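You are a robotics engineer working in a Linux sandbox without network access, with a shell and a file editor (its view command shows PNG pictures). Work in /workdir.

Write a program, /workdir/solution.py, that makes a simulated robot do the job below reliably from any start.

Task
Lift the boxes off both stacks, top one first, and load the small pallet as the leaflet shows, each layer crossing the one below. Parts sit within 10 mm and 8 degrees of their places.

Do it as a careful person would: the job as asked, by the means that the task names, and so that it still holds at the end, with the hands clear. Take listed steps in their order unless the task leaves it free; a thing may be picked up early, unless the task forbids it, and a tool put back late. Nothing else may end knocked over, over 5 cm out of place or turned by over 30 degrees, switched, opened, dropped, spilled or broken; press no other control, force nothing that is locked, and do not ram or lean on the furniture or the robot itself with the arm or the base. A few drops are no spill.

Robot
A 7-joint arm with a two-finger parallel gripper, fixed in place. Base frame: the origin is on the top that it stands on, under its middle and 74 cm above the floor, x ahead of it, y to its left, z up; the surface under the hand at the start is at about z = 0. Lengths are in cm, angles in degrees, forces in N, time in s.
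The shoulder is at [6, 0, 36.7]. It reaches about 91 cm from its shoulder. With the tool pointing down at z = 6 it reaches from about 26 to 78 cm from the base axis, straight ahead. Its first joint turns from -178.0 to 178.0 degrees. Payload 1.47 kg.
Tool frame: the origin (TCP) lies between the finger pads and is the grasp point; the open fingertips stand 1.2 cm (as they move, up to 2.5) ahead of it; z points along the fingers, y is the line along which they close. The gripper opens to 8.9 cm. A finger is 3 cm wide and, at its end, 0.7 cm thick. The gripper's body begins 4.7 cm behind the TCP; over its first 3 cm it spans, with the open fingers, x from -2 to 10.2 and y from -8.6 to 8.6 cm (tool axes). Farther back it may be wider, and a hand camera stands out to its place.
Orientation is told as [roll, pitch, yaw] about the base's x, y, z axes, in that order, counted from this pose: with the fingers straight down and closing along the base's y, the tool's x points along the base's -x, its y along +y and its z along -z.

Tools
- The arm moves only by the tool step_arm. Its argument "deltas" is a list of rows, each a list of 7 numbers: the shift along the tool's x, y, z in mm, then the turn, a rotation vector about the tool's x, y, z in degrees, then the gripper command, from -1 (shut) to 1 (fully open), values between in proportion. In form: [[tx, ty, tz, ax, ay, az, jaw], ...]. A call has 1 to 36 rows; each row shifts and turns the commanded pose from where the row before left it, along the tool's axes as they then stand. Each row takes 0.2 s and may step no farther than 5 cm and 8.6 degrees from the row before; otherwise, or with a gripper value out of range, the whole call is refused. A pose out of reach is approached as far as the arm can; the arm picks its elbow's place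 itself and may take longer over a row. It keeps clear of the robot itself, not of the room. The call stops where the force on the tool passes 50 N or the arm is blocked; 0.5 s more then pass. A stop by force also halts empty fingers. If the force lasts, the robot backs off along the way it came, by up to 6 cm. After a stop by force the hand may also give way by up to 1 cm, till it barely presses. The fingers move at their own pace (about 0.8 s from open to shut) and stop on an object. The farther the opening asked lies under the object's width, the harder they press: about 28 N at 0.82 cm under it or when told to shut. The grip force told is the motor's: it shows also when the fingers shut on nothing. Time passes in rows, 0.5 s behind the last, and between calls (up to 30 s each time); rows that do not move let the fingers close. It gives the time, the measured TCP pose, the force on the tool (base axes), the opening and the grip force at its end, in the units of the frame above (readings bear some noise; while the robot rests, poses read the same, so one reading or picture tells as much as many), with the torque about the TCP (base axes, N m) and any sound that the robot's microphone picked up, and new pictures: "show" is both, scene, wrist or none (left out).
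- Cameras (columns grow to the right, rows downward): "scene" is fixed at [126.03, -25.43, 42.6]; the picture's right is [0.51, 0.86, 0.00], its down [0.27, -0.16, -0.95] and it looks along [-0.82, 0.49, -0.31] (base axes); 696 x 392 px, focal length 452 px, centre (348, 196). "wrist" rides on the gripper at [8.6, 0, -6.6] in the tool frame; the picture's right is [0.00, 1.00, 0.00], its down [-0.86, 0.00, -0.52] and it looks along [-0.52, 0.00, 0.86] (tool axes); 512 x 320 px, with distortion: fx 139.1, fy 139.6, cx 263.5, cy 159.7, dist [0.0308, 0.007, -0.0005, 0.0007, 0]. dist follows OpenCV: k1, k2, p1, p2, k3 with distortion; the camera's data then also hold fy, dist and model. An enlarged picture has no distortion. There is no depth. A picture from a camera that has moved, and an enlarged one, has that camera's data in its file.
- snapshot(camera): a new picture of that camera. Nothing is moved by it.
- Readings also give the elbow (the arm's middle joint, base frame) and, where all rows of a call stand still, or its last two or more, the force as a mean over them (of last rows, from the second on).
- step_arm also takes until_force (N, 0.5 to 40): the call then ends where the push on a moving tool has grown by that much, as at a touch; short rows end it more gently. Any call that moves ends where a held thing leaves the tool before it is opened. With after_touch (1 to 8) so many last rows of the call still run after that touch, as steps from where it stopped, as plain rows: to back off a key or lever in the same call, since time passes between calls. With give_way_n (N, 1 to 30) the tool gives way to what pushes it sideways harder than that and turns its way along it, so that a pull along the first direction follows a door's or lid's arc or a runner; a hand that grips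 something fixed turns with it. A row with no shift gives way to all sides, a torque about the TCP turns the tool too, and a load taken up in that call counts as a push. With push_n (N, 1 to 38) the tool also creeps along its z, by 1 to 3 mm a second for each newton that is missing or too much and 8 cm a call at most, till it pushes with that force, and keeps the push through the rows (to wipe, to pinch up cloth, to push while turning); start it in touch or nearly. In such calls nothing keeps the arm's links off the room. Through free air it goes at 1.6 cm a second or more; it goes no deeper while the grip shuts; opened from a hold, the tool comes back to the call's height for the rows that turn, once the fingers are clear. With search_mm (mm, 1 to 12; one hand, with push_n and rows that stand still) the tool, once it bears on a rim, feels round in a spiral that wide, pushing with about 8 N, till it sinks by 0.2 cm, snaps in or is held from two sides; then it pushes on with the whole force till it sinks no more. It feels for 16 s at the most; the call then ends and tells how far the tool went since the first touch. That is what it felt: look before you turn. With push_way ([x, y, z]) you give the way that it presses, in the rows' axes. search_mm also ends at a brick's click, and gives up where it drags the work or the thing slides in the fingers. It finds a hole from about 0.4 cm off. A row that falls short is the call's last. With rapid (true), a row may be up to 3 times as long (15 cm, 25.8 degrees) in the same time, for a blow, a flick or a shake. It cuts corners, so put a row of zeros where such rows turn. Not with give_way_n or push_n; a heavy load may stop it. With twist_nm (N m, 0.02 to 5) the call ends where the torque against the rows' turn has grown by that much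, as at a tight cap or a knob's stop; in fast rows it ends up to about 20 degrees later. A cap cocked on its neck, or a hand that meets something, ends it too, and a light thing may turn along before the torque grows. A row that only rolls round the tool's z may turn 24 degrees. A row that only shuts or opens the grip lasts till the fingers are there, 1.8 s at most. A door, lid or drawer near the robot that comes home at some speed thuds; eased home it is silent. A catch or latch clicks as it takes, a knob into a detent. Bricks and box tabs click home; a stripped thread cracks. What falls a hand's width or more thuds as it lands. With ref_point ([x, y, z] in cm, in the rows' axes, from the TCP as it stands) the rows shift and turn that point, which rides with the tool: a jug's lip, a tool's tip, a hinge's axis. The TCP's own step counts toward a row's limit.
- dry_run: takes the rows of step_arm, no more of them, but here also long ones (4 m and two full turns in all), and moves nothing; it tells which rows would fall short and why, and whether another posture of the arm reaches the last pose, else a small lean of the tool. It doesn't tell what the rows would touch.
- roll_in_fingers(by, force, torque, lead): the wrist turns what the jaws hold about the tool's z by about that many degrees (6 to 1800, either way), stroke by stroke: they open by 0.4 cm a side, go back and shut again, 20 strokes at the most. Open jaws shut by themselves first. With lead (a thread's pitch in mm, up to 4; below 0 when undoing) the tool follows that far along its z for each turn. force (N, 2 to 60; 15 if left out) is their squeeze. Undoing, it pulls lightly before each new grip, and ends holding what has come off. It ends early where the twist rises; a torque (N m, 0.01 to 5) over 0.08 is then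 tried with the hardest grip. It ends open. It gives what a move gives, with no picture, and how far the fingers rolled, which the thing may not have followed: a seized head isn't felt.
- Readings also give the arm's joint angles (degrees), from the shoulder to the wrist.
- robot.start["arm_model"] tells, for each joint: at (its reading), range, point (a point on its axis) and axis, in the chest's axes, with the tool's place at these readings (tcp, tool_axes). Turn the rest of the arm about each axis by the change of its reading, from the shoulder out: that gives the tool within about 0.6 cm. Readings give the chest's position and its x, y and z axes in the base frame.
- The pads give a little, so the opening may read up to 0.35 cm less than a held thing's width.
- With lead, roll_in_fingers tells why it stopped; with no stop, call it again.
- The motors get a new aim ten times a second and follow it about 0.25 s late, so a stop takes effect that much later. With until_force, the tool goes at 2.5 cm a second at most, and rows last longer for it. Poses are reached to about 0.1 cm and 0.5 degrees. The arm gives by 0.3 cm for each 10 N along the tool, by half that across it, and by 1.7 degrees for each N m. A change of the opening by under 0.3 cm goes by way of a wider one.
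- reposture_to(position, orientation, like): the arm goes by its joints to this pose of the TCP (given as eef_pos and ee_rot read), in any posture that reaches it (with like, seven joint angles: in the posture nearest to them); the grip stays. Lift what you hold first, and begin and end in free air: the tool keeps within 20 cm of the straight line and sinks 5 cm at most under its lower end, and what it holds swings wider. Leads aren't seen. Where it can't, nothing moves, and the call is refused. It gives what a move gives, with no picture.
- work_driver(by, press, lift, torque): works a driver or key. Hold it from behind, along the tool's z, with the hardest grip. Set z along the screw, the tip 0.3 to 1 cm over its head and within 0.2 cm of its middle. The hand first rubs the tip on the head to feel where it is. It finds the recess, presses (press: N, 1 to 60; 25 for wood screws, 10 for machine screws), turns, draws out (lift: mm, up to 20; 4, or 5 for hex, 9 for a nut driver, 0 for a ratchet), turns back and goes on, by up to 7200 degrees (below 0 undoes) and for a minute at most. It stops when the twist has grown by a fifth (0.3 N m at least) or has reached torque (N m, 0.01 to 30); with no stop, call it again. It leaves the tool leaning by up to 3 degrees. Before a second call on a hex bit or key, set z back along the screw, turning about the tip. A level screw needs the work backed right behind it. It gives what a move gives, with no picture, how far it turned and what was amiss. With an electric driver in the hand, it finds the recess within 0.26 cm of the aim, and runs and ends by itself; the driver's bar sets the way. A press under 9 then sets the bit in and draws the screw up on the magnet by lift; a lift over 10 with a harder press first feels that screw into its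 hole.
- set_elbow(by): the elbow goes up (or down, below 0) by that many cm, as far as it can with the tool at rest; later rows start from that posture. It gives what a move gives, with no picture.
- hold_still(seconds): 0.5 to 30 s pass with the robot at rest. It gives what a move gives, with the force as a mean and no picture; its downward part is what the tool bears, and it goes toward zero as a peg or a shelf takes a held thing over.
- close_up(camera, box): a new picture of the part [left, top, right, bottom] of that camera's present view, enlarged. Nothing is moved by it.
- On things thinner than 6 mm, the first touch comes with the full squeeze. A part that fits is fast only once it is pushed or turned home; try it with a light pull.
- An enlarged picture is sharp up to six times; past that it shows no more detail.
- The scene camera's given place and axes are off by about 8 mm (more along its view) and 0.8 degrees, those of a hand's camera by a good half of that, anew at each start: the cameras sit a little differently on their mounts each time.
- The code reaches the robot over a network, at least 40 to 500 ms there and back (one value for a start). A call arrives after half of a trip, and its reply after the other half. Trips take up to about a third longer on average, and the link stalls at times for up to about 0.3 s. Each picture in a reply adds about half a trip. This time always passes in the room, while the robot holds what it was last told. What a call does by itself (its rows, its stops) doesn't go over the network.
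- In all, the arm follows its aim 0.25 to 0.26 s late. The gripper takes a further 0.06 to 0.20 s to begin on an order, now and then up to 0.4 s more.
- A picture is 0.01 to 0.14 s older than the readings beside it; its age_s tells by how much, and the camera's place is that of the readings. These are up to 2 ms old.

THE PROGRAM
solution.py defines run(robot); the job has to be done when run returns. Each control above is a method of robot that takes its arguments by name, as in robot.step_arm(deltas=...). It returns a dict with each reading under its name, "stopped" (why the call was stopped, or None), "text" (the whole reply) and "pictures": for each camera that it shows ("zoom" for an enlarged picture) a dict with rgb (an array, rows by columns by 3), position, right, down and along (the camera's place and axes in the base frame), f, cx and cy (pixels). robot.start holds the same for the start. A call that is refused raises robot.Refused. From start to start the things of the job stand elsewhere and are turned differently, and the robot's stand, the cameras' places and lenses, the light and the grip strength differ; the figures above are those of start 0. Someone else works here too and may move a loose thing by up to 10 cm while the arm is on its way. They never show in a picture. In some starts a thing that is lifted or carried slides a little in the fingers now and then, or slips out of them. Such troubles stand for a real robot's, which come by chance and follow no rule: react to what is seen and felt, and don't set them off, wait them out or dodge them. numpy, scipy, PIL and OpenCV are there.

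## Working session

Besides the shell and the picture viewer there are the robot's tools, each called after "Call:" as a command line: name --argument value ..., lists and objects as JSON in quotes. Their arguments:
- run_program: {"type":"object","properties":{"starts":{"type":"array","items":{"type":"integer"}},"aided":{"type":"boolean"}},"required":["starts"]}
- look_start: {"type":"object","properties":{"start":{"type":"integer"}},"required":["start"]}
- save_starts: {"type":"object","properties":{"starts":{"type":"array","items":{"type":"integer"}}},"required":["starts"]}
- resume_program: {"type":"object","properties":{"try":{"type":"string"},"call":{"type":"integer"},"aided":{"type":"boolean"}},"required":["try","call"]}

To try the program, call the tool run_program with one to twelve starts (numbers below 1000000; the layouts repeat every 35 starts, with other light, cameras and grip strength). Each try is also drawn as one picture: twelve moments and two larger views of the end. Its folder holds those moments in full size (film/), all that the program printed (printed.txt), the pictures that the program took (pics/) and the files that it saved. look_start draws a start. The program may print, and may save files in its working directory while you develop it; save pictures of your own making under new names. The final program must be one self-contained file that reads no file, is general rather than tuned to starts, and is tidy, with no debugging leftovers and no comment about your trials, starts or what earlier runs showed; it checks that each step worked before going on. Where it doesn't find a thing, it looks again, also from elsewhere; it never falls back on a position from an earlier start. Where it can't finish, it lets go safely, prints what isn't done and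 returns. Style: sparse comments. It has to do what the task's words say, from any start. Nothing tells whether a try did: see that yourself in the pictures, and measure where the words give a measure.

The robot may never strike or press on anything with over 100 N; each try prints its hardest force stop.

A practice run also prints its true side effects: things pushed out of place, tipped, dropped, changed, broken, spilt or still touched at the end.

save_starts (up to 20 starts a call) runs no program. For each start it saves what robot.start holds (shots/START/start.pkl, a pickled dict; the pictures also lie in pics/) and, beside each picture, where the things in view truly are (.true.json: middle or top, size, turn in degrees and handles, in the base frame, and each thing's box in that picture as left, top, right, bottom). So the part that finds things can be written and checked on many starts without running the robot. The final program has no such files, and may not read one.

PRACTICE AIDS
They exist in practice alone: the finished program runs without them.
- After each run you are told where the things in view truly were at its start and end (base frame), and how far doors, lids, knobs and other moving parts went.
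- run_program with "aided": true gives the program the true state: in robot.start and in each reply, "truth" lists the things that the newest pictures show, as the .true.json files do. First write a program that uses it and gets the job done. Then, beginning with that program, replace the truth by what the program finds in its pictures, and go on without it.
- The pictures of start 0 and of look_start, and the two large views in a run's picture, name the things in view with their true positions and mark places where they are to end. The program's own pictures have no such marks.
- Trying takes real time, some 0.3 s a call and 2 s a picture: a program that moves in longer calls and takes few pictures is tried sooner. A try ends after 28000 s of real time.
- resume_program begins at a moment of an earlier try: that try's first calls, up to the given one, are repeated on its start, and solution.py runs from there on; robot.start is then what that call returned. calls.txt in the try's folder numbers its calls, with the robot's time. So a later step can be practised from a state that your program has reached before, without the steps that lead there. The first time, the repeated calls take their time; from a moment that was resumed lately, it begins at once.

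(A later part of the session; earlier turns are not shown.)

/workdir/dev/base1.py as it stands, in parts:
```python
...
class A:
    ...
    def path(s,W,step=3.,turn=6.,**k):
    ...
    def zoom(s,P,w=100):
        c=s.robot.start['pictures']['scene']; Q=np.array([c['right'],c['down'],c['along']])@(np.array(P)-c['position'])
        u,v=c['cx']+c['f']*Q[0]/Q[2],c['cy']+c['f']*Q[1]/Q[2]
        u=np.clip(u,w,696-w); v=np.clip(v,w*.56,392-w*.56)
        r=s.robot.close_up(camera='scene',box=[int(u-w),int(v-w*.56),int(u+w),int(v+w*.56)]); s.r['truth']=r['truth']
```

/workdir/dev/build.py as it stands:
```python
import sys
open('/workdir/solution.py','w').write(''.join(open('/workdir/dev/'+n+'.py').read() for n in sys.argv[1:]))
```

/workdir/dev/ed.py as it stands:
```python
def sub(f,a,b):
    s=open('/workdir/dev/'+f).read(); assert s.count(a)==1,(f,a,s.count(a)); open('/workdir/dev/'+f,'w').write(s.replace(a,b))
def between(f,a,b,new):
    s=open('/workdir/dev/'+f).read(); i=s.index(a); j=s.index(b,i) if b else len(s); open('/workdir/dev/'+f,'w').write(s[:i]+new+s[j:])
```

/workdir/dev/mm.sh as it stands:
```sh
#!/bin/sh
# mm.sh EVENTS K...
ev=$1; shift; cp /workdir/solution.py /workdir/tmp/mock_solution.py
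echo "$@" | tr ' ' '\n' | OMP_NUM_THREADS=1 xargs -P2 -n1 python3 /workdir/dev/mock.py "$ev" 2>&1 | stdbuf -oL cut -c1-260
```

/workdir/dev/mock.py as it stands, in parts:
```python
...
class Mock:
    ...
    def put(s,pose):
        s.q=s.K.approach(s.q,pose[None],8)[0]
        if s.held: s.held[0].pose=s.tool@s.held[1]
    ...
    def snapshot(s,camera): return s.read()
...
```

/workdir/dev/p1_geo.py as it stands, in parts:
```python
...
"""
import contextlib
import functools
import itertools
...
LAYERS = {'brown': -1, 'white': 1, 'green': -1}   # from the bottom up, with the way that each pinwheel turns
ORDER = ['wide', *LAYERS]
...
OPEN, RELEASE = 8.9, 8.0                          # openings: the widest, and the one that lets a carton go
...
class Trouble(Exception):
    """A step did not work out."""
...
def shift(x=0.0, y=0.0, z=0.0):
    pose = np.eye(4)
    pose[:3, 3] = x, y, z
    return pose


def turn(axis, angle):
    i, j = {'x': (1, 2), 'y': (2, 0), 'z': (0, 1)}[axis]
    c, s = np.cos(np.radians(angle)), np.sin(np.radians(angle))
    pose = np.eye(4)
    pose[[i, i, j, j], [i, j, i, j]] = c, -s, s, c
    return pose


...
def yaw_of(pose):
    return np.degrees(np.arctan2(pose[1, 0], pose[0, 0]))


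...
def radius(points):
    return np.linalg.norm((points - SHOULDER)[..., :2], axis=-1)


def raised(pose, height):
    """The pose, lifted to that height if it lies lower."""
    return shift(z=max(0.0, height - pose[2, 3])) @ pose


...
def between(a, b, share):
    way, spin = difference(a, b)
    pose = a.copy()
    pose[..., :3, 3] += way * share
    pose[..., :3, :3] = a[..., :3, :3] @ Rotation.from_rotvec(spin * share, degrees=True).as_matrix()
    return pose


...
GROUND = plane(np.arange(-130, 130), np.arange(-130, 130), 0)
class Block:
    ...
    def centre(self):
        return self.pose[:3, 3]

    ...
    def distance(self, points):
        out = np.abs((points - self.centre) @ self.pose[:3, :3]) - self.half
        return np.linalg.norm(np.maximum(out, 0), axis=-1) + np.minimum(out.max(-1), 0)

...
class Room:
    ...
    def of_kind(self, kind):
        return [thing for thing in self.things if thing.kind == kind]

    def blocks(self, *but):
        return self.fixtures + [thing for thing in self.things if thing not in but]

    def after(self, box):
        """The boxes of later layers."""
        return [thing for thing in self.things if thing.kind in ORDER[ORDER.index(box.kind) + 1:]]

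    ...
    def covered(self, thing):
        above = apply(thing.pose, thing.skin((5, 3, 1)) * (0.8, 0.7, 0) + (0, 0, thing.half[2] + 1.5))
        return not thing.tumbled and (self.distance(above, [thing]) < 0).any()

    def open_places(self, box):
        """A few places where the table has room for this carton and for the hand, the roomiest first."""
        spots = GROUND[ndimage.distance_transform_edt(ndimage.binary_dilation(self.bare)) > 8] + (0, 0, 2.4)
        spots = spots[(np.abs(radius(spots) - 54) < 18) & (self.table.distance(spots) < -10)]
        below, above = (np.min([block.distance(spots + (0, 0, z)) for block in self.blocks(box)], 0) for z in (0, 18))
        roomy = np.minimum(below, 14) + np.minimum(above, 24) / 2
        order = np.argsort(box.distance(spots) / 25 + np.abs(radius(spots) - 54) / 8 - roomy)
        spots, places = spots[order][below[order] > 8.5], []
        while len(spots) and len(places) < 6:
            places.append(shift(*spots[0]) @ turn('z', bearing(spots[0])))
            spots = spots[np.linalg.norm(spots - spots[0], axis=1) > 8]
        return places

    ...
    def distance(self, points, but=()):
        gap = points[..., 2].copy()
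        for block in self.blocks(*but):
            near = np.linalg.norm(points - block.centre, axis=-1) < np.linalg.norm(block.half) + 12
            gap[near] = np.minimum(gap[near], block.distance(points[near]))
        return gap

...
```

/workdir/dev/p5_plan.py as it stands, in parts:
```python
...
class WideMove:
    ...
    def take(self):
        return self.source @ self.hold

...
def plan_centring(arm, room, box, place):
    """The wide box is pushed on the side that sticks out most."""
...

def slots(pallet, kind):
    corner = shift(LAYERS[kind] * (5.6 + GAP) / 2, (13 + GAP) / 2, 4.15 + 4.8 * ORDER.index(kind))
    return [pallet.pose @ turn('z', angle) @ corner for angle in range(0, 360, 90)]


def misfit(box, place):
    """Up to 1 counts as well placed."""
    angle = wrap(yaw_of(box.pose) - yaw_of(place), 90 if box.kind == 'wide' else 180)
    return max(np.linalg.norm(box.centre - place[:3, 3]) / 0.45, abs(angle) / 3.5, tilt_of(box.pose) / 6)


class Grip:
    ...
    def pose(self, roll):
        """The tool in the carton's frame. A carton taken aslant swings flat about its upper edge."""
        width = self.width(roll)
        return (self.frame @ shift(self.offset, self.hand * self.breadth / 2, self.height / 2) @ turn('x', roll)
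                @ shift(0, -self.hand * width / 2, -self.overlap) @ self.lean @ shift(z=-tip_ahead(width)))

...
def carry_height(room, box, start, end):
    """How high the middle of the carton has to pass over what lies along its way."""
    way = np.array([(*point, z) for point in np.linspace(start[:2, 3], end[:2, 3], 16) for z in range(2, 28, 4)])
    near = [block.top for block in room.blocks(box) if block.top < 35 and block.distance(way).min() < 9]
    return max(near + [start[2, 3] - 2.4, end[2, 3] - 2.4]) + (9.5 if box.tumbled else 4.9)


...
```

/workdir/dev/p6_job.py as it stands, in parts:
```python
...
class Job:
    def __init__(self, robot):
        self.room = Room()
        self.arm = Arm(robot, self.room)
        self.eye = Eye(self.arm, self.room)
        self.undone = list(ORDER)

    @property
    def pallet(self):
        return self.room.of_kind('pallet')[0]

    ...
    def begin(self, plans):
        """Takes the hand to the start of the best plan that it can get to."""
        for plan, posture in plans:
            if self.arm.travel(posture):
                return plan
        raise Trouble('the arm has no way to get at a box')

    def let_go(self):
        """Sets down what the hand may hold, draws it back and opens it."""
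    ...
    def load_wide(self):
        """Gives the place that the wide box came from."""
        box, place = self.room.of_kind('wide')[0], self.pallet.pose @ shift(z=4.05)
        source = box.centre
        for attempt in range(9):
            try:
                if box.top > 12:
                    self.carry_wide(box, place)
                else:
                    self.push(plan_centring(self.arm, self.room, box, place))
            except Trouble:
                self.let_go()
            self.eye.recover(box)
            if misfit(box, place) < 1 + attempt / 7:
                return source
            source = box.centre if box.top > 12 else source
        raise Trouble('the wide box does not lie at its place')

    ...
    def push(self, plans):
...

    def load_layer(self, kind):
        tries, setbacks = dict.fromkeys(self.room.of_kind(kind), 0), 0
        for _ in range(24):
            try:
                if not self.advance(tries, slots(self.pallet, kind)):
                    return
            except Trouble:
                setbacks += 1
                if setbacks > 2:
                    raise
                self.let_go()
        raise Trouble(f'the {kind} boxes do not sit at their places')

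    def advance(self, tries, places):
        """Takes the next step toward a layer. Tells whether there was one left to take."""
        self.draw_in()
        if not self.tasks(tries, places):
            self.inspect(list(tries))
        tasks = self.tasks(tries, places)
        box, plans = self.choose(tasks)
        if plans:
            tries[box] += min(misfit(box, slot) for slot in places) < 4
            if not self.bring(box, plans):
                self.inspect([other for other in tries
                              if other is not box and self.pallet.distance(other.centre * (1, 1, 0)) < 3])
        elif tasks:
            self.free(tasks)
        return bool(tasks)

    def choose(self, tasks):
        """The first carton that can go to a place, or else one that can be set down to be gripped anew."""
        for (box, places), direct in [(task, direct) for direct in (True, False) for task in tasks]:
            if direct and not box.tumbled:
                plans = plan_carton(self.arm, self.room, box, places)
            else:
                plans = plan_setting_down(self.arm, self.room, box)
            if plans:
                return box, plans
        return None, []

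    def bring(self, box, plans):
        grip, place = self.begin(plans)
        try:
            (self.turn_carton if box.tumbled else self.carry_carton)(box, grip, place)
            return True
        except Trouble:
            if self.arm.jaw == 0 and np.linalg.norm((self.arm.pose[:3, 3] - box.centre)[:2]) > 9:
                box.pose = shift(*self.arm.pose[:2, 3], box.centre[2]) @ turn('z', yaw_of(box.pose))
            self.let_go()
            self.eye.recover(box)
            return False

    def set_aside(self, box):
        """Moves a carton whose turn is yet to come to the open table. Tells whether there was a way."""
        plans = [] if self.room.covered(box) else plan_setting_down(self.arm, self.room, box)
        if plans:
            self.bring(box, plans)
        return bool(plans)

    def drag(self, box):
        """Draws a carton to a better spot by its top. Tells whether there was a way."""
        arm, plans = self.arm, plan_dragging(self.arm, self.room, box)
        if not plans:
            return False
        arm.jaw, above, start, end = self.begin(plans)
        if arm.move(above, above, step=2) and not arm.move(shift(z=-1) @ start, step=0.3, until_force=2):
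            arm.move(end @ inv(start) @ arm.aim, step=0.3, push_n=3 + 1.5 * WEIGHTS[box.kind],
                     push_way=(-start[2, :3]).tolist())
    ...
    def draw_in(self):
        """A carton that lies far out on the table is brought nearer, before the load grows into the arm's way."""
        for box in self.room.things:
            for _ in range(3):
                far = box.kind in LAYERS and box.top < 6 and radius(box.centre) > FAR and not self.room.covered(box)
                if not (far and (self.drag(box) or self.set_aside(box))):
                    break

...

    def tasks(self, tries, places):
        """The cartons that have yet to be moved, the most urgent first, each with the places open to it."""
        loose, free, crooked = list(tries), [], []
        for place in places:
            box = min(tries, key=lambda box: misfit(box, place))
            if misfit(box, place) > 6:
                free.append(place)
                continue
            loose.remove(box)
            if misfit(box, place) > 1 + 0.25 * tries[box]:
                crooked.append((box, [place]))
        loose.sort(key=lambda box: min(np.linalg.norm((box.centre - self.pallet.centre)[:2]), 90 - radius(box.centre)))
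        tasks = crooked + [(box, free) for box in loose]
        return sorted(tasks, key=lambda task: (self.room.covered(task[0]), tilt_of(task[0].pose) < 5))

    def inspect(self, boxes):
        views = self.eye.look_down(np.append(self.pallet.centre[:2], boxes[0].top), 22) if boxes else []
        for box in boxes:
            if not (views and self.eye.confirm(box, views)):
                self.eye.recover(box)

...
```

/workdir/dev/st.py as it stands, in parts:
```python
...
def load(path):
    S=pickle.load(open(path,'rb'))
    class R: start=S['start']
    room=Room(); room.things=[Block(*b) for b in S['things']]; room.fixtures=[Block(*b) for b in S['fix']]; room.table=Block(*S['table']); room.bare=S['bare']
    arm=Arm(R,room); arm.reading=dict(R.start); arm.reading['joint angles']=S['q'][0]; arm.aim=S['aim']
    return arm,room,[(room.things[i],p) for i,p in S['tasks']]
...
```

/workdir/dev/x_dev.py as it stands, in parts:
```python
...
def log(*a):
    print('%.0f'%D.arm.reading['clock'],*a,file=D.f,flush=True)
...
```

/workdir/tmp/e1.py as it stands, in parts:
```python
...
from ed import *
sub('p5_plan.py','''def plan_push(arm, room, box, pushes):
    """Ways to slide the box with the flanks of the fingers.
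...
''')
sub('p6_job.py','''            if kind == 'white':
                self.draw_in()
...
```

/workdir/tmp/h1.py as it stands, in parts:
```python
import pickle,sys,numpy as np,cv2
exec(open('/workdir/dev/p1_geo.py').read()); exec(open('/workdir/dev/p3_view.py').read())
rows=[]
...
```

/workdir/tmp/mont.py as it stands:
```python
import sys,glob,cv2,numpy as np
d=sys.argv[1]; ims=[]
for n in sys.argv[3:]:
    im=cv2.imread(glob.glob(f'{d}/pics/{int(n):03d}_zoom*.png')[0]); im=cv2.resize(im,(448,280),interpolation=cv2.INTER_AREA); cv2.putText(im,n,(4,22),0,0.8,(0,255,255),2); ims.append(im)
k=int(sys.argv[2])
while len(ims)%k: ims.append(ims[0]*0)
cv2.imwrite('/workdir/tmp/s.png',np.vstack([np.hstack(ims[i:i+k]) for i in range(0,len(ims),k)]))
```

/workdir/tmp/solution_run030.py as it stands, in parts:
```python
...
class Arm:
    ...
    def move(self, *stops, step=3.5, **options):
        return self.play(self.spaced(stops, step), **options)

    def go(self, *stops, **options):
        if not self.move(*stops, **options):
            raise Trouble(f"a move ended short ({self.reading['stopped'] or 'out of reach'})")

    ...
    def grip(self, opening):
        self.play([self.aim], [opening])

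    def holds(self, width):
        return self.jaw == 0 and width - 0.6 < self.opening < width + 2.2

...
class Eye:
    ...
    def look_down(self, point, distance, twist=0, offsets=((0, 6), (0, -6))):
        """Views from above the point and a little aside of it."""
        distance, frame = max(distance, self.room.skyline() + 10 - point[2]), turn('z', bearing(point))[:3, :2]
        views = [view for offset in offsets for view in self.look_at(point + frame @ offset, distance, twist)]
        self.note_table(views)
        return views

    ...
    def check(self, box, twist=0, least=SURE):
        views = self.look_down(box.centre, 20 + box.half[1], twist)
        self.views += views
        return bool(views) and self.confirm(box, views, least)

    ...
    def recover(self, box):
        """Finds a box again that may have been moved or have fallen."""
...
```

View /workdir/tmp/s.png

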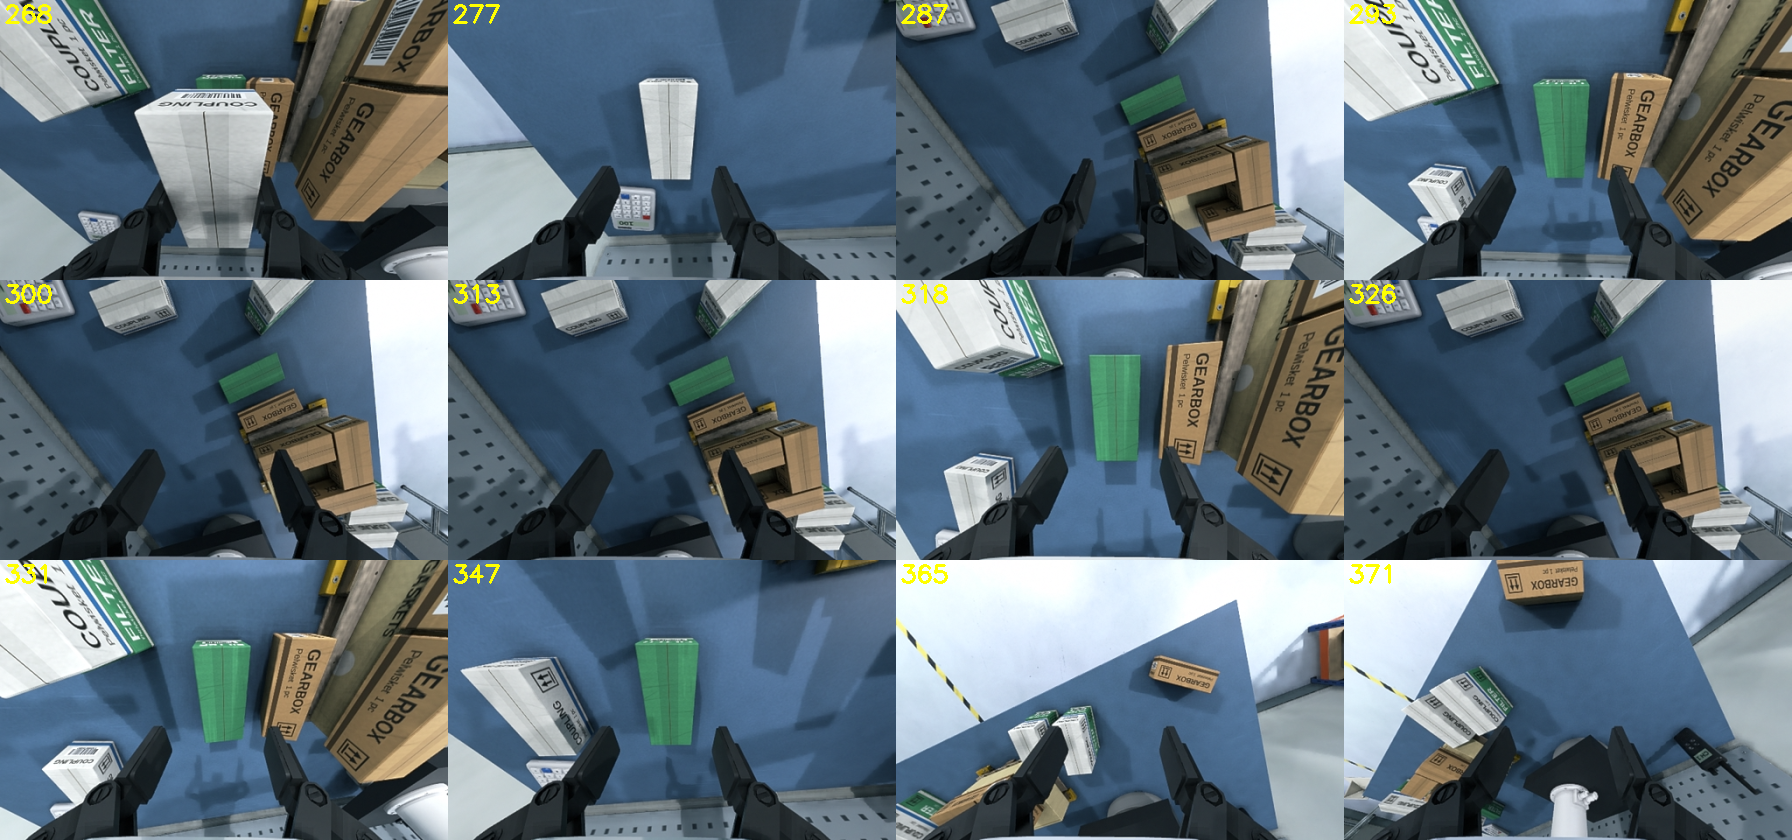

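```bash
cd /workdir/runs/030_start339; python3 - <<'EOF'
import json,glob,re
calls=[l.split() for l in open('calls.txt')]
J=sorted(glob.glob('pics/*zoom*.json')); it=iter(J); out=[]; seq=''
for n,t,_,name in calls:
    if name=='close_up':
        f=next(it); j=json.load(open(f)); p=j['position']
        if 780<float(t)<960 and len(seq)>1: out.append('%s|%s t%.0f %s (%.0f,%.0f,%.0f)'%(n,f[5:8],float(t),seq,*p))
        seq=''
    else: seq+=name[0]
print('; '.join(out))
EOF
python3 - <<'EOF'
import glob
print([f[-12:-9] for f in sorted(glob.glob('/workdir/runs/030_start339/pics/*zoom.png')) if 388<int(f[-12:-9])<450])
EOF
```

```text
344|389 t784 rssssssssssssr (-17,-50,37); 364|410 t833 rsssssssssr (-17,-50,37); 423|471 t931 ssrssssssr (-17,-50,37)
['389', '391', '393', '395', '397', '410', '412', '414', '416', '418', '420', '422', '424', '426', '428', '431', '433', '435', '437', '439', '441', '443', '445', '447', '449']
```

```bash
cd /workdir/runs/030_start339; python3 /workdir/tmp/mont.py . 4 365 369 373 389 393 397 410 414 418; python3 - <<'EOF'
import cv2,numpy as np
a=cv2.imread('/workdir/tmp/s.png'); f=cv2.imread('film/09_706s.png'); print(f.shape)
h,w=f.shape[:2]; c=cv2.resize(f[int(h*.05):int(h*.6),:int(w*.5)],(448,280),interpolation=cv2.INTER_CUBIC); a[560:,448:896]=c; cv2.imwrite('/workdir/tmp/s.png',a)
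EOF
```

```text
(400, 640, 3)
```

View /workdir/tmp/s.png

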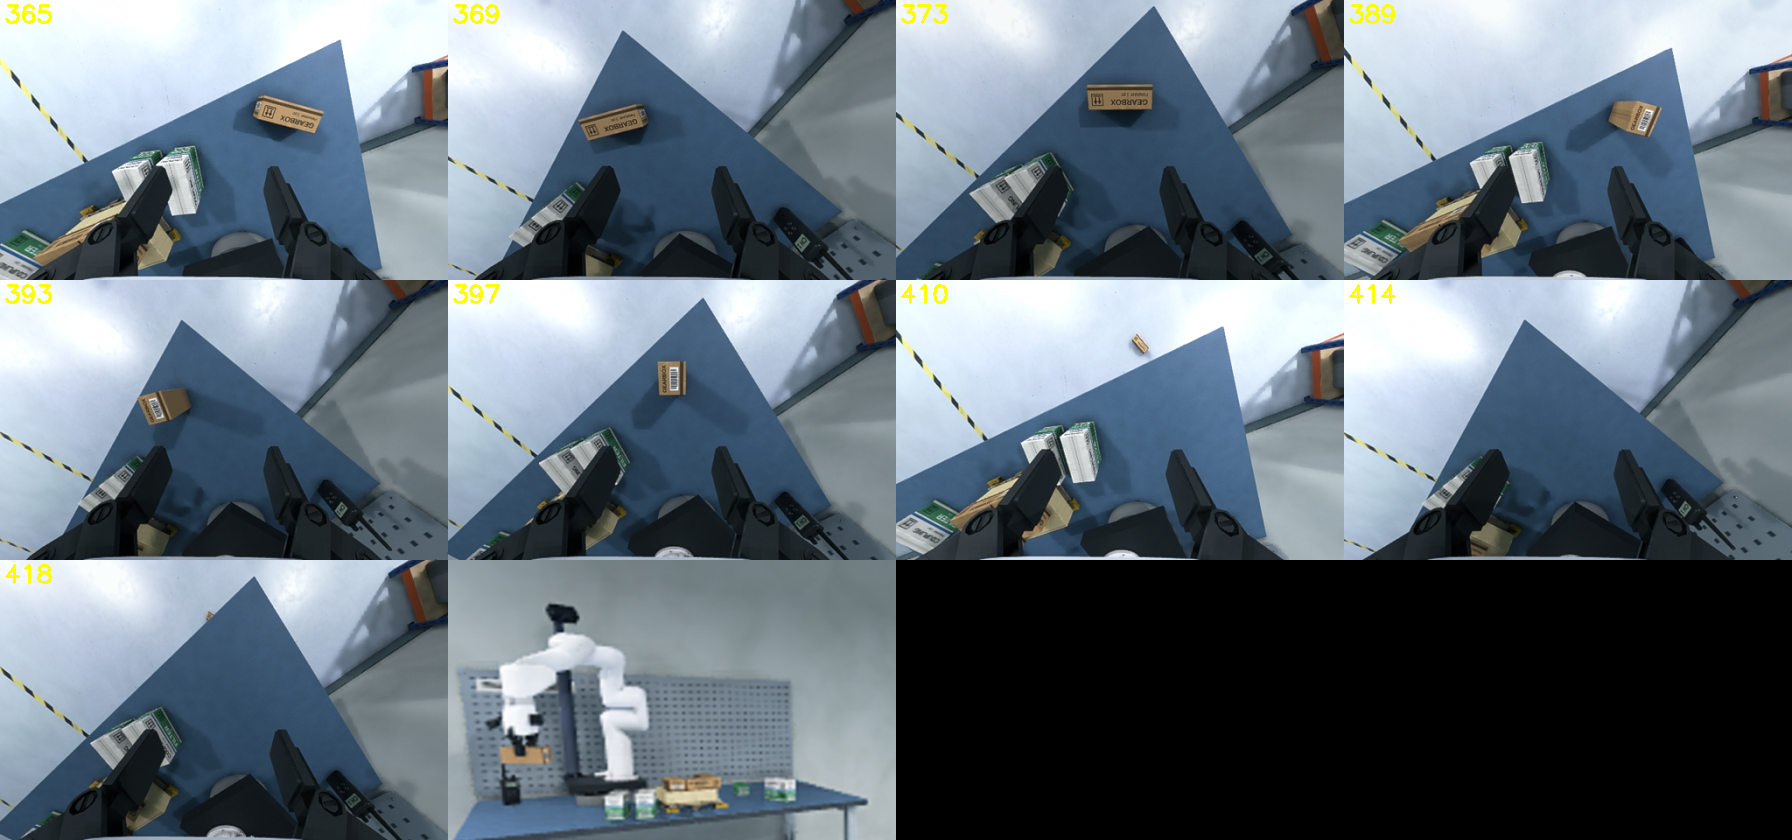

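```bash
cd /workdir; sed -n '352,364p' runs/030_start339/calls.txt; sed -n '330,343p' runs/030_start339/calls.txt | tr '\n' ' '; cat > solution.py <<'EOF'
def run(robot):
    s=robot.start
    print({k:s.get(k) for k in ('clock','eef_pos','ee_rot','opening','contact_force','stopped','sound','joint angles')})
    r=robot.snapshot(camera='wrist')
    print([(t['centre'],t['yaw'],t['tilt']) for t in r.get('truth',[]) if 'brown' in t['name'] and t['centre'][0]<0])
EOF
```

```text
352 792.4 s close_up
353 812.6 s reposture_to
354 813.9 s step_arm
355 815.6 s step_arm
356 818.6 s step_arm
357 820.3 s step_arm
358 822.0 s step_arm
359 823.5 s step_arm
360 826.3 s step_arm
361 829.3 s step_arm
362 831.1 s step_arm
363 832.9 s reposture_to
364 833.0 s close_up
330 753.8 s reposture_to 331 755.0 s step_arm 332 756.0 s step_arm 333 759.0 s step_arm 334 760.0 s step_arm 335 761.9 s step_arm 336 763.7 s step_arm 337 765.6 s step_arm 338 771.4 s step_arm 339 776.3 s step_arm 340 777.5 s step_arm 341 779.5 s step_arm 342 781.2 s step_arm 343 783.9 s reposture_to 
```

Call:
resume_program --try "030_start339" --call 360 --aided true

```text
start 339: the program ran to its end; ended at 823 s after 1 calls; force stops 0; side effects: none; picture: runs/032_start339/film.png
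truly, at the start (base frame, cm): wide flat box middle [4.5, -39.6, 16.9], turned -15.0 degrees; brown gearbox box middle [0.0, -38.2, 12.0], turned 74.0 degrees; brown gearbox box middle [9.0, -40.8, 12.0], turned 73.0 degrees; brown gearbox box middle [45.6, -24.5, 12.0], turned -85.0 degrees; brown gearbox box middle [62.4, -34.3, 12.0], turned -70.0 degrees; white coupling box middle [0.0, -38.0, 7.2], turned 74.0 degrees; white coupling box middle [9.1, -40.7, 7.2], turned 74.0 degrees; white coupling box middle [45.7, -24.7, 7.2], turned -86.0 degrees; white coupling box middle [62.3, -34.2, 7.2], turned -70.0 degrees; green filter box middle [-0.1, -38.2, 2.4], turned 73.0 degrees; green filter box middle [9.1, -41.0, 2.4], turned 73.0 degrees; green filter box middle [45.6, -24.7, 2.4], turned -85.0 degrees; green filter box middle [62.3, -33.9, 2.4], turned -69.0 degrees
truly, at the end (base frame, cm): wide flat box middle [26.5, -28.1, 5.6], turned 91.0 degrees; brown gearbox box middle [29.9, -34.8, 10.5], turned -180.0 degrees; brown gearbox box middle [20.3, -31.3, 10.5], turned 90.0 degrees; brown gearbox box middle [-40.9, -50.7, 2.8], turned 26.0 degrees; brown gearbox box middle [33.6, -25.1, 10.5], turned -89.0 degrees; white coupling box middle [-0.1, -38.1, 7.2], turned 75.0 degrees; white coupling box middle [8.8, -40.6, 7.2], turned 75.0 degrees; white coupling box middle [62.3, -34.2, 7.2], turned -70.0 degrees; green filter box middle [-0.1, -38.2, 2.4], turned 73.0 degrees; green filter box middle [8.8, -41.0, 2.4], turned 73.0 degrees; green filter box middle [54.0, -6.7, 2.4], turned -98.0 degrees; green filter box middle [62.3, -33.9, 2.4], turned -69.0 degrees
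{'clock': 823.0, 'eef_pos': [-26.0, -43.47, 19.57], 'ee_rot': [43.0, -7.5, 85.9], 'opening': 0.04, 'contact_force': [0.9, -0.4, -0.2], 'stopped': 'stopped in row 13: the held thing left the tool; the commanded pose is now the measured one', 'sound': None, 'joint angles': [-89.8, 24.1, -25.6, 119.2, -52.1, 42.8, 19.0]}
[([-40.9, -50.7, 2.8], 26.0, 90)]
```

```bash
cd /workdir; cp dev/p*.py dev/bak/; cat > tmp/e.py <<'EOF'
import sys; sys.path.insert(0,'/workdir/dev')
from ed import *
F='p1_geo.py'
sub(F,"import contextlib\n","import collections\nimport contextlib\n")
between(F,"        spots = GROUND[ndimage","        spots, places =","""        free, inside = ndimage.distance_transform_edt(ndimage.binary_dilation(self.bare)), -self.table.distance(GROUND)
        fit = (free > 8) & (inside > 10) & (np.abs(radius(GROUND) - 54) < 18)
        spots, safe = GROUND[fit] + (0, 0, 2.4), np.minimum(free[fit], 12) + np.minimum(inside[fit], 28) / 2
        below, above = (np.min([block.distance(spots + (0, 0, z)) for block in self.blocks(box)], 0) for z in (0, 18))
        roomy = np.minimum(below, 14) + np.minimum(above, 24) / 2
        order = np.argsort(box.distance(spots) / 15 + np.abs(radius(spots) - 54) / 8 - roomy - safe)
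""")
sub(F,'"""A few places where the table has room for this carton and for the hand, the roomiest first."""','"""A few places, well within the table, with room for this carton and for the hand; the best first."""')
F='p5_plan.py'
sub(F,"""    return max(near + [start[2, 3] - 2.4, end[2, 3] - 2.4]) + (9.5 if box.tumbled else 4.9)
""","""    return max(max(near, default=0) + (9.5 if box.tumbled else 4.9), start[2, 3] + 2.5, end[2, 3] + 2.5)
""")
F='p6_job.py'
sub(F,"""        self.undone = list(ORDER)
""","""        self.undone, self.tries = list(ORDER), collections.Counter()
""")
sub(F,"""        box, place = self.room.of_kind('wide')[0], self.pallet.pose @ shift(z=4.05)
        source""","""        (box,), (place,) = self.room.of_kind('wide'), slots(self.pallet, 'wide')
        source""")
between(F,"    def load_layer(self, kind):","    def choose(",'''    def load_layer(self, kind):
        setbacks = 0
        for _ in range(24):
            try:
                if not self.advance(kind):
                    return
            except Trouble:
                setbacks += 1
                if setbacks > 2:
                    raise
                self.let_go()
        raise Trouble(f'the {kind} boxes do not sit at their places')

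    def advance(self, kind):
        """Takes the next step toward a layer, or mends the one below. Tells whether there was one left to take."""
        self.draw_in()
        if not self.tasks(kind):
            self.inspect(self.room.of_kind(kind))
        below = ORDER[ORDER.index(kind) - 1]
        mending = [task for task in self.tasks(below) if not self.room.covered(task[0])] if below in LAYERS else []
        tasks = mending + self.tasks(kind)
        box, plans = self.choose(tasks)
        if plans:
            self.tries[box] += min(misfit(box, slot) for slot in slots(self.pallet, box.kind)) < 4
            self.bring(box, plans)
        elif tasks:
            self.free(tasks)
        return bool(tasks)

''')
between(F,"    def bring(self, box, plans):","    def set_aside(",'''    def bring(self, box, plans):
        arm, (grip, place) = self.arm, self.begin(plans)
        try:
            (self.turn_carton if box.tumbled else self.carry_carton)(box, grip, place)
        except Trouble:
            fell = arm.jaw == 0 and not arm.holds(4.8)
            if arm.jaw == 0 and np.linalg.norm((arm.pose[:3, 3] - box.centre)[:2]) > 9:
                box.pose = shift(*arm.pose[:2, 3], box.centre[2]) @ turn('z', yaw_of(box.pose))
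            self.let_go()
            self.eye.recover(box)
            self.look_over(box, fell)

    def look_over(self, stray, fell):
        """A carton that went astray may have knocked its neighbours; one that fell, also what bears them."""
        (wide,), (place,) = self.room.of_kind('wide'), slots(self.pallet, 'wide')
        loaded = [box for box in self.room.after(wide) if self.pallet.distance(box.centre * (1, 1, 0)) < 3]
        shown = [box for box in loaded if not self.room.covered(box) and (fell or box.kind == stray.kind)]
        self.inspect([box for box in shown if box is not stray])
        for _ in range(3 if fell and len(loaded) < 5 else 0):
            askew = self.eye.check(wide) and misfit(wide, place) > 1.4
            plans = plan_centring(self.arm, self.room, wide, place) if askew else []
            if not plans:
                return
            self.push(plans)
            self.inspect(shown)

''')
sub(F,"""    def tasks(self, tries, places):
        \"\"\"The cartons that have yet to be moved, the most urgent first, each with the places open to it.\"\"\"
        loose, free, crooked = list(tries), [], []
        for place in places:
            box = min(tries, key=lambda box: misfit(box, place))
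""","""    def tasks(self, kind):
        \"\"\"The cartons that have yet to be moved, the most urgent first, each with the places open to it.\"\"\"
        loose, free, crooked = self.room.of_kind(kind), [], []
        for place in slots(self.pallet, kind):
            box = min(self.room.of_kind(kind), key=lambda box: misfit(box, place))
""")
sub(F,"0.25 * tries[box]","0.25 * self.tries[box]")
sub(F,"""        views = self.eye.look_down(np.append(self.pallet.centre[:2], boxes[0].top), 22) if boxes else []
""","""        views = self.eye.look_down(np.append(self.pallet.centre[:2], max(box.top for box in boxes)), 22) if boxes else []
""")
sub(F,"""        views = self.eye.look_down(np.append(self.pallet.centre[:2], max(box.top for box in boxes)), 22) if boxes else []
""","""        if not boxes:
            return
        views = self.eye.look_down(np.append(self.pallet.centre[:2], max(box.top for box in boxes)), 22)
""")
F='p5_plan.py'
sub(F,"""def slots(pallet, kind):
""","""def slots(pallet, kind):
    if kind == 'wide':
        return [pallet.pose @ shift(z=4.05)]
""")
EOF
python3 tmp/e.py; sed -i 's/for n in(.turn_carton.,/for n in("look_over","turn_carton",/' dev/x_dev.py; cat > dev/x_knock.py <<'EOF'


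# DEV: shoves the top of the load and lets a carton fall, to practise the mending
_lay=Job.lay
def lay(self,put,outside):
    arm=self.arm; self.k=getattr(self,'k',0)+1; seed=int(abs(arm.robot.start['eef_pos'][0]*100))
    if self.k not in (1+seed%3,6+seed//3%2): return _lay(self,put,outside)
    out=outside[:3,3]/np.linalg.norm(outside[:3,3])
    if self.k<5:
        arm.move(shift(z=-2)@put,step=0.5,until_force=3); arm.move(shift(z=-0.2)@arm.aim,shift(*(-1.5*out))@shift(z=-0.2)@arm.aim,step=0.3)
    else:
        arm.move(shift(*(3*out))@shift(z=-2)@put,step=0.5,until_force=3); arm.move(shift(z=-0.3)@arm.aim,shift(*(1.3*out))@shift(z=-0.3)@arm.aim,step=0.3)
    arm.go(shift(z=5)@arm.aim); arm.move(shift(*(5.5*out))@raised(put,put[2,3]+5)); arm.grip(OPEN); arm.move(shift(z=6)@arm.aim); arm.grip(0); log('DROPPED at edge')
    raise Trouble('dropped for practice')
Job.lay=lay
EOF
sh dev/b.sh x_dev x_drop; cd dev; timeout 575 ./mm.sh "{}" 24 12 5 31
```

```text
12 183s worst 0.25 troubles 2 push 1 []
24 280s worst 0.34 troubles 3 push 0 []
31 197s worst 0.35 troubles 2 push 1 []
5 351s worst 0.21 troubles 3 push 0 []
```

```bash
cd /workdir; ls; ls dev; cat dev/b.sh; cat dev/mm.sh; wc -l dev/p*.py; ls runs | tail -20
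```

```text
dev
pics
runs
shots
solution.py
start0
tmp
b.sh
bak
base0.py
base1.py
build.py
camu.py
ed.py
g.sh
kin0.py
layouts.pkl
layouts.py
mkset.py
mm.sh
mock.py
p1_geo.py
p2_arm.py
p3_view.py
p4_eye.py
p5_plan.py
p6_job.py
rep.py
rep2.py
sheet.py
short.py
st.py
survey_prog.py
t_151.py
t_151b.py
t_6.py
t_cal.py
t_cart.py
t_conf.py
t_face.py
t_free.py
t_hand.py
t_hand2.py
t_hand3.py
t_hand4.py
t_hand5.py
t_hunt.py
t_hunt2.py
t_map.py
t_pal.py
t_plan.py
t_slide.py
t_sup.py
t_tint.py
t_vis.py
t_wide.py
truthroom.py
x_cart.py
x_cart_run.py
x_common.py
x_dev.py
x_drag.py
x_drop.py
x_knock.py
x_layouts.py
x_wide.py
x_wide_run.py
#!/bin/sh
python3 /workdir/dev/build.py p1_geo p2_arm p3_view p4_eye p5_plan p6_job "$@" && python3 -c "import ast;ast.parse(open('/workdir/solution.py').read())"
#!/bin/sh
# mm.sh EVENTS K...
ev=$1; shift; cp /workdir/solution.py /workdir/tmp/mock_solution.py
echo "$@" | tr ' ' '\n' | OMP_NUM_THREADS=1 xargs -P2 -n1 python3 /workdir/dev/mock.py "$ev" 2>&1 | stdbuf -oL cut -c1-260
  324 dev/p1_geo.py
  140 dev/p2_arm.py
  317 dev/p3_view.py
  227 dev/p4_eye.py
  271 dev/p5_plan.py
  317 dev/p6_job.py
 1596 total
028_start254
028_start257
028_start262
028_start271
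029_start250
029_start254
029_start257
029_start262
030_start315
030_start316
030_start317
030_start318
030_start319
030_start321
030_start322
030_start326
030_start328
030_start339
031_start339
032_start339
```

```bash
cd /workdir; cat dev/p6_job.py
```

```text
# ---------------------------------------------------------------- the job

class Job:
    def __init__(self, robot):
        self.room = Room()
        self.arm = Arm(robot, self.room)
        self.eye = Eye(self.arm, self.room)
        self.undone, self.tries = list(ORDER), collections.Counter()

    @property
    def pallet(self):
        return self.room.of_kind('pallet')[0]

    def work(self):
        self.eye.survey()
        source = self.load_wide()
        self.undone.remove('wide')
        self.eye.uncover(source)
        for kind in LAYERS:
            self.load_layer(kind)
            self.undone.remove(kind)

    def begin(self, plans):
        """Takes the hand to the start of the best plan that it can get to."""
        for plan, posture in plans:
            if self.arm.travel(posture):
                return plan
        raise Trouble('the arm has no way to get at a box')

    def let_go(self):
        """Sets down what the hand may hold, draws it back and opens it."""
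        arm = self.arm
        if arm.holds(4.8):
            arm.move(shift(z=3 - arm.aim[2, 3]) @ arm.aim, step=0.5, until_force=3)
            arm.grip(RELEASE)
        arm.move(arm.aim @ shift(z=-6), step=1.5, until_force=15)
        arm.grip(OPEN)

    def load_wide(self):
        """Gives the place that the wide box came from."""
        (box,), (place,) = self.room.of_kind('wide'), slots(self.pallet, 'wide')
        source = box.centre
        for attempt in range(9):
            try:
                if box.top > 12:
                    self.carry_wide(box, place)
                else:
                    self.push(plan_centring(self.arm, self.room, box, place))
            except Trouble:
                self.let_go()
            self.eye.recover(box)
            if misfit(box, place) < 1 + attempt / 7:
                return source
            source = box.centre if box.top > 12 else source
        raise Trouble('the wide box does not lie at its place')

    def carry_wide(self, box, place):
        arm = self.arm
        move = self.begin(plan_wide(arm, self.room, box, place))
        arm.go(move.before)
        arm.settle(move.before)
        face = self.eye.face('wide', move.source @ move.FACE, FLANK)
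        if face is None or steps_needed(face, move.source @ move.FACE, 1, 5) > 1:
            raise Trouble('the wide box is not where it was')
        arm.go(move.take, step=1, until_force=8)
        arm.grip(0)
        arm.go(shift(z=1.5) @ move.take, step=0.5)
        arm.go(raised(move.take, 25), step=2.5)
        self.feel_wide(move)
        arm.go(shift(z=12) @ move.land, step=2.5)
        box.pose = move.place
        self.feel_wide(move)
        arm.go(shift(z=2.5) @ move.land, step=2.5)
        arm.move(shift(z=-2) @ move.land, step=0.3, until_force=1.5)
        arm.grip(5.6)
        openings = list(np.linspace(5.6, OPEN, 9)[1:])
        arm.play([move.opened(arm.aim, opening, 5.6) for opening in openings], openings)
        *arc, out = move.lowering(arm.aim)
        arm.move(*arc, step=0.7, until_force=6)
        arm.go(out, step=0.6)
        arm.go(raised(out, 22))

    def feel_wide(self, move):
        """Finds out how the wide box sits in the fingers."""
        if not self.arm.holds(5):
            raise Trouble('the wide box is not in the hand')
        expected = self.arm.pose @ inv(move.hold) @ move.FACE
        face = self.eye.face('wide', expected, FLANK)
        if face is not None and steps_needed(face, expected, 1.2, 4) > 1:
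            move.hold = move.FACE @ inv(face) @ self.arm.pose

    def push(self, plans):
        arm = self.arm
        arm.jaw, above, start, end = self.begin(plans)
        arm.go(above, above, step=2)
        arm.go(start, step=1, until_force=5)
        arm.settle(start)
        arm.go(end, end, step=0.4, until_force=12)
        arm.go(shift(z=4) @ between(end, start, 0.5), step=1)

    def load_layer(self, kind):
        setbacks = 0
        for _ in range(24):
            try:
                if not self.advance(kind):
                    return
            except Trouble:
                setbacks += 1
                if setbacks > 2:
                    raise
                self.let_go()
        raise Trouble(f'the {kind} boxes do not sit at their places')

    def advance(self, kind):
        """Takes the next step toward a layer, or mends the one below. Tells whether there was one left to take."""
        self.draw_in()
        if not self.tasks(kind):
            self.inspect(self.room.of_kind(kind))
        below = ORDER[ORDER.index(kind) - 1]
        mending = [task for task in self.tasks(below) if not self.room.covered(task[0])] if below in LAYERS else []
        tasks = mending + self.tasks(kind)
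        box, plans = self.choose(tasks)
        if plans:
            self.tries[box] += min(misfit(box, slot) for slot in slots(self.pallet, box.kind)) < 4
            self.bring(box, plans)
        elif tasks:
            self.free(tasks)
        return bool(tasks)

    def choose(self, tasks):
        """The first carton that can go to a place, or else one that can be set down to be gripped anew."""
        for (box, places), direct in [(task, direct) for direct in (True, False) for task in tasks]:
            if direct and not box.tumbled:
                plans = plan_carton(self.arm, self.room, box, places)
            else:
                plans = plan_setting_down(self.arm, self.room, box)
            if plans:
                return box, plans
        return None, []

    def bring(self, box, plans):
        arm, (grip, place) = self.arm, self.begin(plans)
        try:
            (self.turn_carton if box.tumbled else self.carry_carton)(box, grip, place)
        except Trouble:
            fell = arm.jaw == 0 and not arm.holds(4.8)
            if arm.jaw == 0 and np.linalg.norm((arm.pose[:3, 3] - box.centre)[:2]) > 9:
                box.pose = shift(*arm.pose[:2, 3], box.centre[2]) @ turn('z', yaw_of(box.pose))
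            self.let_go()
            self.eye.recover(box)
            self.look_over(box, fell)

    def look_over(self, stray, fell):
        """A carton that went astray may have knocked its neighbours; one that fell, also what bears them."""
        (wide,), (place,) = self.room.of_kind('wide'), slots(self.pallet, 'wide')
        loaded = [box for box in self.room.after(wide) if self.pallet.distance(box.centre * (1, 1, 0)) < 3]
        shown = [box for box in loaded if not self.room.covered(box) and (fell or box.kind == stray.kind)]
        self.inspect([box for box in shown if box is not stray])
        for _ in range(3 if fell and len(loaded) < 5 else 0):
            askew = self.eye.check(wide) and misfit(wide, place) > 1.4
            plans = plan_centring(self.arm, self.room, wide, place) if askew else []
            if not plans:
                return
            self.push(plans)
            self.inspect(shown)

    def set_aside(self, box):
        """Moves a carton whose turn is yet to come to the open table. Tells whether there was a way."""
        plans = [] if self.room.covered(box) else plan_setting_down(self.arm, self.room, box)
        if plans:
            self.bring(box, plans)
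        return bool(plans)

    def drag(self, box):
        """Draws a carton to a better spot by its top. Tells whether there was a way."""
        arm, plans = self.arm, plan_dragging(self.arm, self.room, box)
        if not plans:
            return False
        arm.jaw, above, start, end = self.begin(plans)
        if arm.move(above, above, step=2) and not arm.move(shift(z=-1) @ start, step=0.3, until_force=2):
            arm.move(end @ inv(start) @ arm.aim, step=0.3, push_n=3 + 1.5 * WEIGHTS[box.kind],
                     push_way=(-start[2, :3]).tolist())
            box.pose = end @ inv(start) @ box.pose
        arm.move(shift(z=4) @ arm.aim, step=1)
        self.eye.recover(box)
        return True

    def draw_in(self):
        """A carton that lies far out on the table is brought nearer, before the load grows into the arm's way."""
        for box in self.room.things:
            for _ in range(3):
                far = box.kind in LAYERS and box.top < 6 and radius(box.centre) > FAR and not self.room.covered(box)
                if not (far and (self.drag(box) or self.set_aside(box))):
                    break

    def free(self, tasks):
        """Drags a carton that the hand can't take, or else clears away one that stands close to it."""
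        if any(self.drag(box) for box, _ in tasks):
            return
        for box, _ in tasks:
            for other in sorted(self.room.after(box), key=lambda other: other.distance(box.centre)):
                if other.distance(box.centre) < 18 and (self.set_aside(other) or self.drag(other)):
                    return
        self.eye.recover(tasks[0][0])
        raise Trouble('the hand has no way to get at a box')

    def tasks(self, kind):
        """The cartons that have yet to be moved, the most urgent first, each with the places open to it."""
        loose, free, crooked = self.room.of_kind(kind), [], []
        for place in slots(self.pallet, kind):
            box = min(self.room.of_kind(kind), key=lambda box: misfit(box, place))
            if misfit(box, place) > 6:
                free.append(place)
                continue
            loose.remove(box)
            if misfit(box, place) > 1 + 0.25 * self.tries[box]:
                crooked.append((box, [place]))
        loose.sort(key=lambda box: min(np.linalg.norm((box.centre - self.pallet.centre)[:2]), 90 - radius(box.centre)))
        tasks = crooked + [(box, free) for box in loose]
        return sorted(tasks, key=lambda task: (self.room.covered(task[0]), tilt_of(task[0].pose) < 5))

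    def inspect(self, boxes):
        if not boxes:
            return
        views = self.eye.look_down(np.append(self.pallet.centre[:2], max(box.top for box in boxes)), 22)
        for box in boxes:
            if not (views and self.eye.confirm(box, views)):
                self.eye.recover(box)

    def carry_carton(self, box, grip, place):
        arm, planned = self.arm, box.pose
        self.hover(box, grip)
        trusted, self.eye.just_found = self.eye.just_found is box, None
        if not (self.eye.confirm(box, [self.eye.look()]) or trusted):
            raise Trouble('the carton is not where it was')
        if steps_needed(planned, box.pose, 0.8, 4) > 1:
            return
        height = self.pick(box, grip, place)
        hold = self.feel_carton(box, grip.held(arm.opening), anywhere=True)
        outward, source = (place - self.pallet.pose)[:2, 3], box.pose
        for goal, margin in ((place, 0.45), (place, 1.5), (source, 0)):
            arm.go(raised(goal, height) @ hold)
            box.pose = goal
            hold = self.feel_carton(box, hold)
            if self.lay(goal @ hold, shift(*(margin * outward / np.linalg.norm(outward)))):
                break
            arm.go(raised(arm.aim, height + hold[2, 3]), step=1.5)
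        if goal is source or not self.eye.confirm(box, [self.eye.look()]):
            raise Trouble('the carton did not get to its place')

    def turn_carton(self, box, grip, place):
        arm = self.arm
        self.hover(box, grip)
        height = self.pick(box, grip, place)
        put = place @ grip.held(arm.opening)
        arm.go(shift(z=height - place[2, 3]) @ put, step=2)
        box.pose = place
        arm.move(shift(z=-2) @ put, step=0.5, until_force=2.5)
        arm.grip(RELEASE)
        arm.go(arm.aim @ shift(z=-8), step=1.5)
        self.eye.recover(box)

    def hover(self, box, grip):
        self.arm.jaw = OPEN if tilt_of(box.pose) > 1 else grip.opening
        self.arm.go(box.pose @ grip.take @ shift(z=-8.5))

    def pick(self, box, grip, place):
        """Grips the carton and lifts it. Gives the height at which its middle is to pass."""
        arm, take, height = self.arm, box.pose @ grip.take, carry_height(self.room, box, box.pose, place) + 2
        arm.go(take @ shift(z=-6))
        if not arm.move(take, step=1.2, until_force=8):
            box.balked.append(grip.slant)
            raise Trouble('the hand met something on its way to a carton')
        arm.settle(take)
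        arm.grip(0)
        if not arm.holds(grip.breadth):
            raise Trouble('the fingers did not get the carton')
        arm.go(box.pose @ grip.lifted, step=0.8)
        arm.go(arm.at_height(take, take[2, 3] + height - box.centre[2]), step=2.5)
        return height

    def feel_carton(self, box, hold, anywhere=False):
        """Finds out how the carton sits in the fingers."""
        if not self.arm.holds(5.6):
            raise Trouble('the carton is not in the hand')
        expected = self.arm.pose @ inv(hold)
        top = self.eye.face(box.kind, expected, LID, anywhere)
        return hold if top is None or steps_needed(top, expected, 0.35, 2.5) < 1 else inv(top) @ self.arm.pose

    def lay(self, put, outside):
        """Comes down a little outside the place, slides in, and lets go once the carton is borne there."""
        arm, low = self.arm, shift(z=0.8) @ put
        arm.go(raised(outside @ low, arm.aim[2, 3]))
        if not arm.move(outside @ low, step=1, until_force=5):
            if arm.aim[2, 3] > low[2, 3] + 2.5:
                return False
            low = raised(low, arm.aim[2, 3] + 0.6)
        if not arm.move(low, step=0.5, until_force=12):
            return False
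        arm.settle(low)
        if arm.move(shift(z=-3) @ arm.aim, step=0.25, until_force=2.5):
            return False
        arm.grip(RELEASE)
        arm.go(put @ shift(z=-8), step=2)
        return True


def run(robot):
    job = Job(robot)
    try:
        job.work()
    except (Trouble, robot.Refused) as trouble:
        job.let_go()
        print(f"Stopped: {trouble}. Not done: loading the {', '.join(job.undone)} boxes.")
    job.arm.move(job.arm.at_height(job.arm.aim, 36), until_force=15)
```

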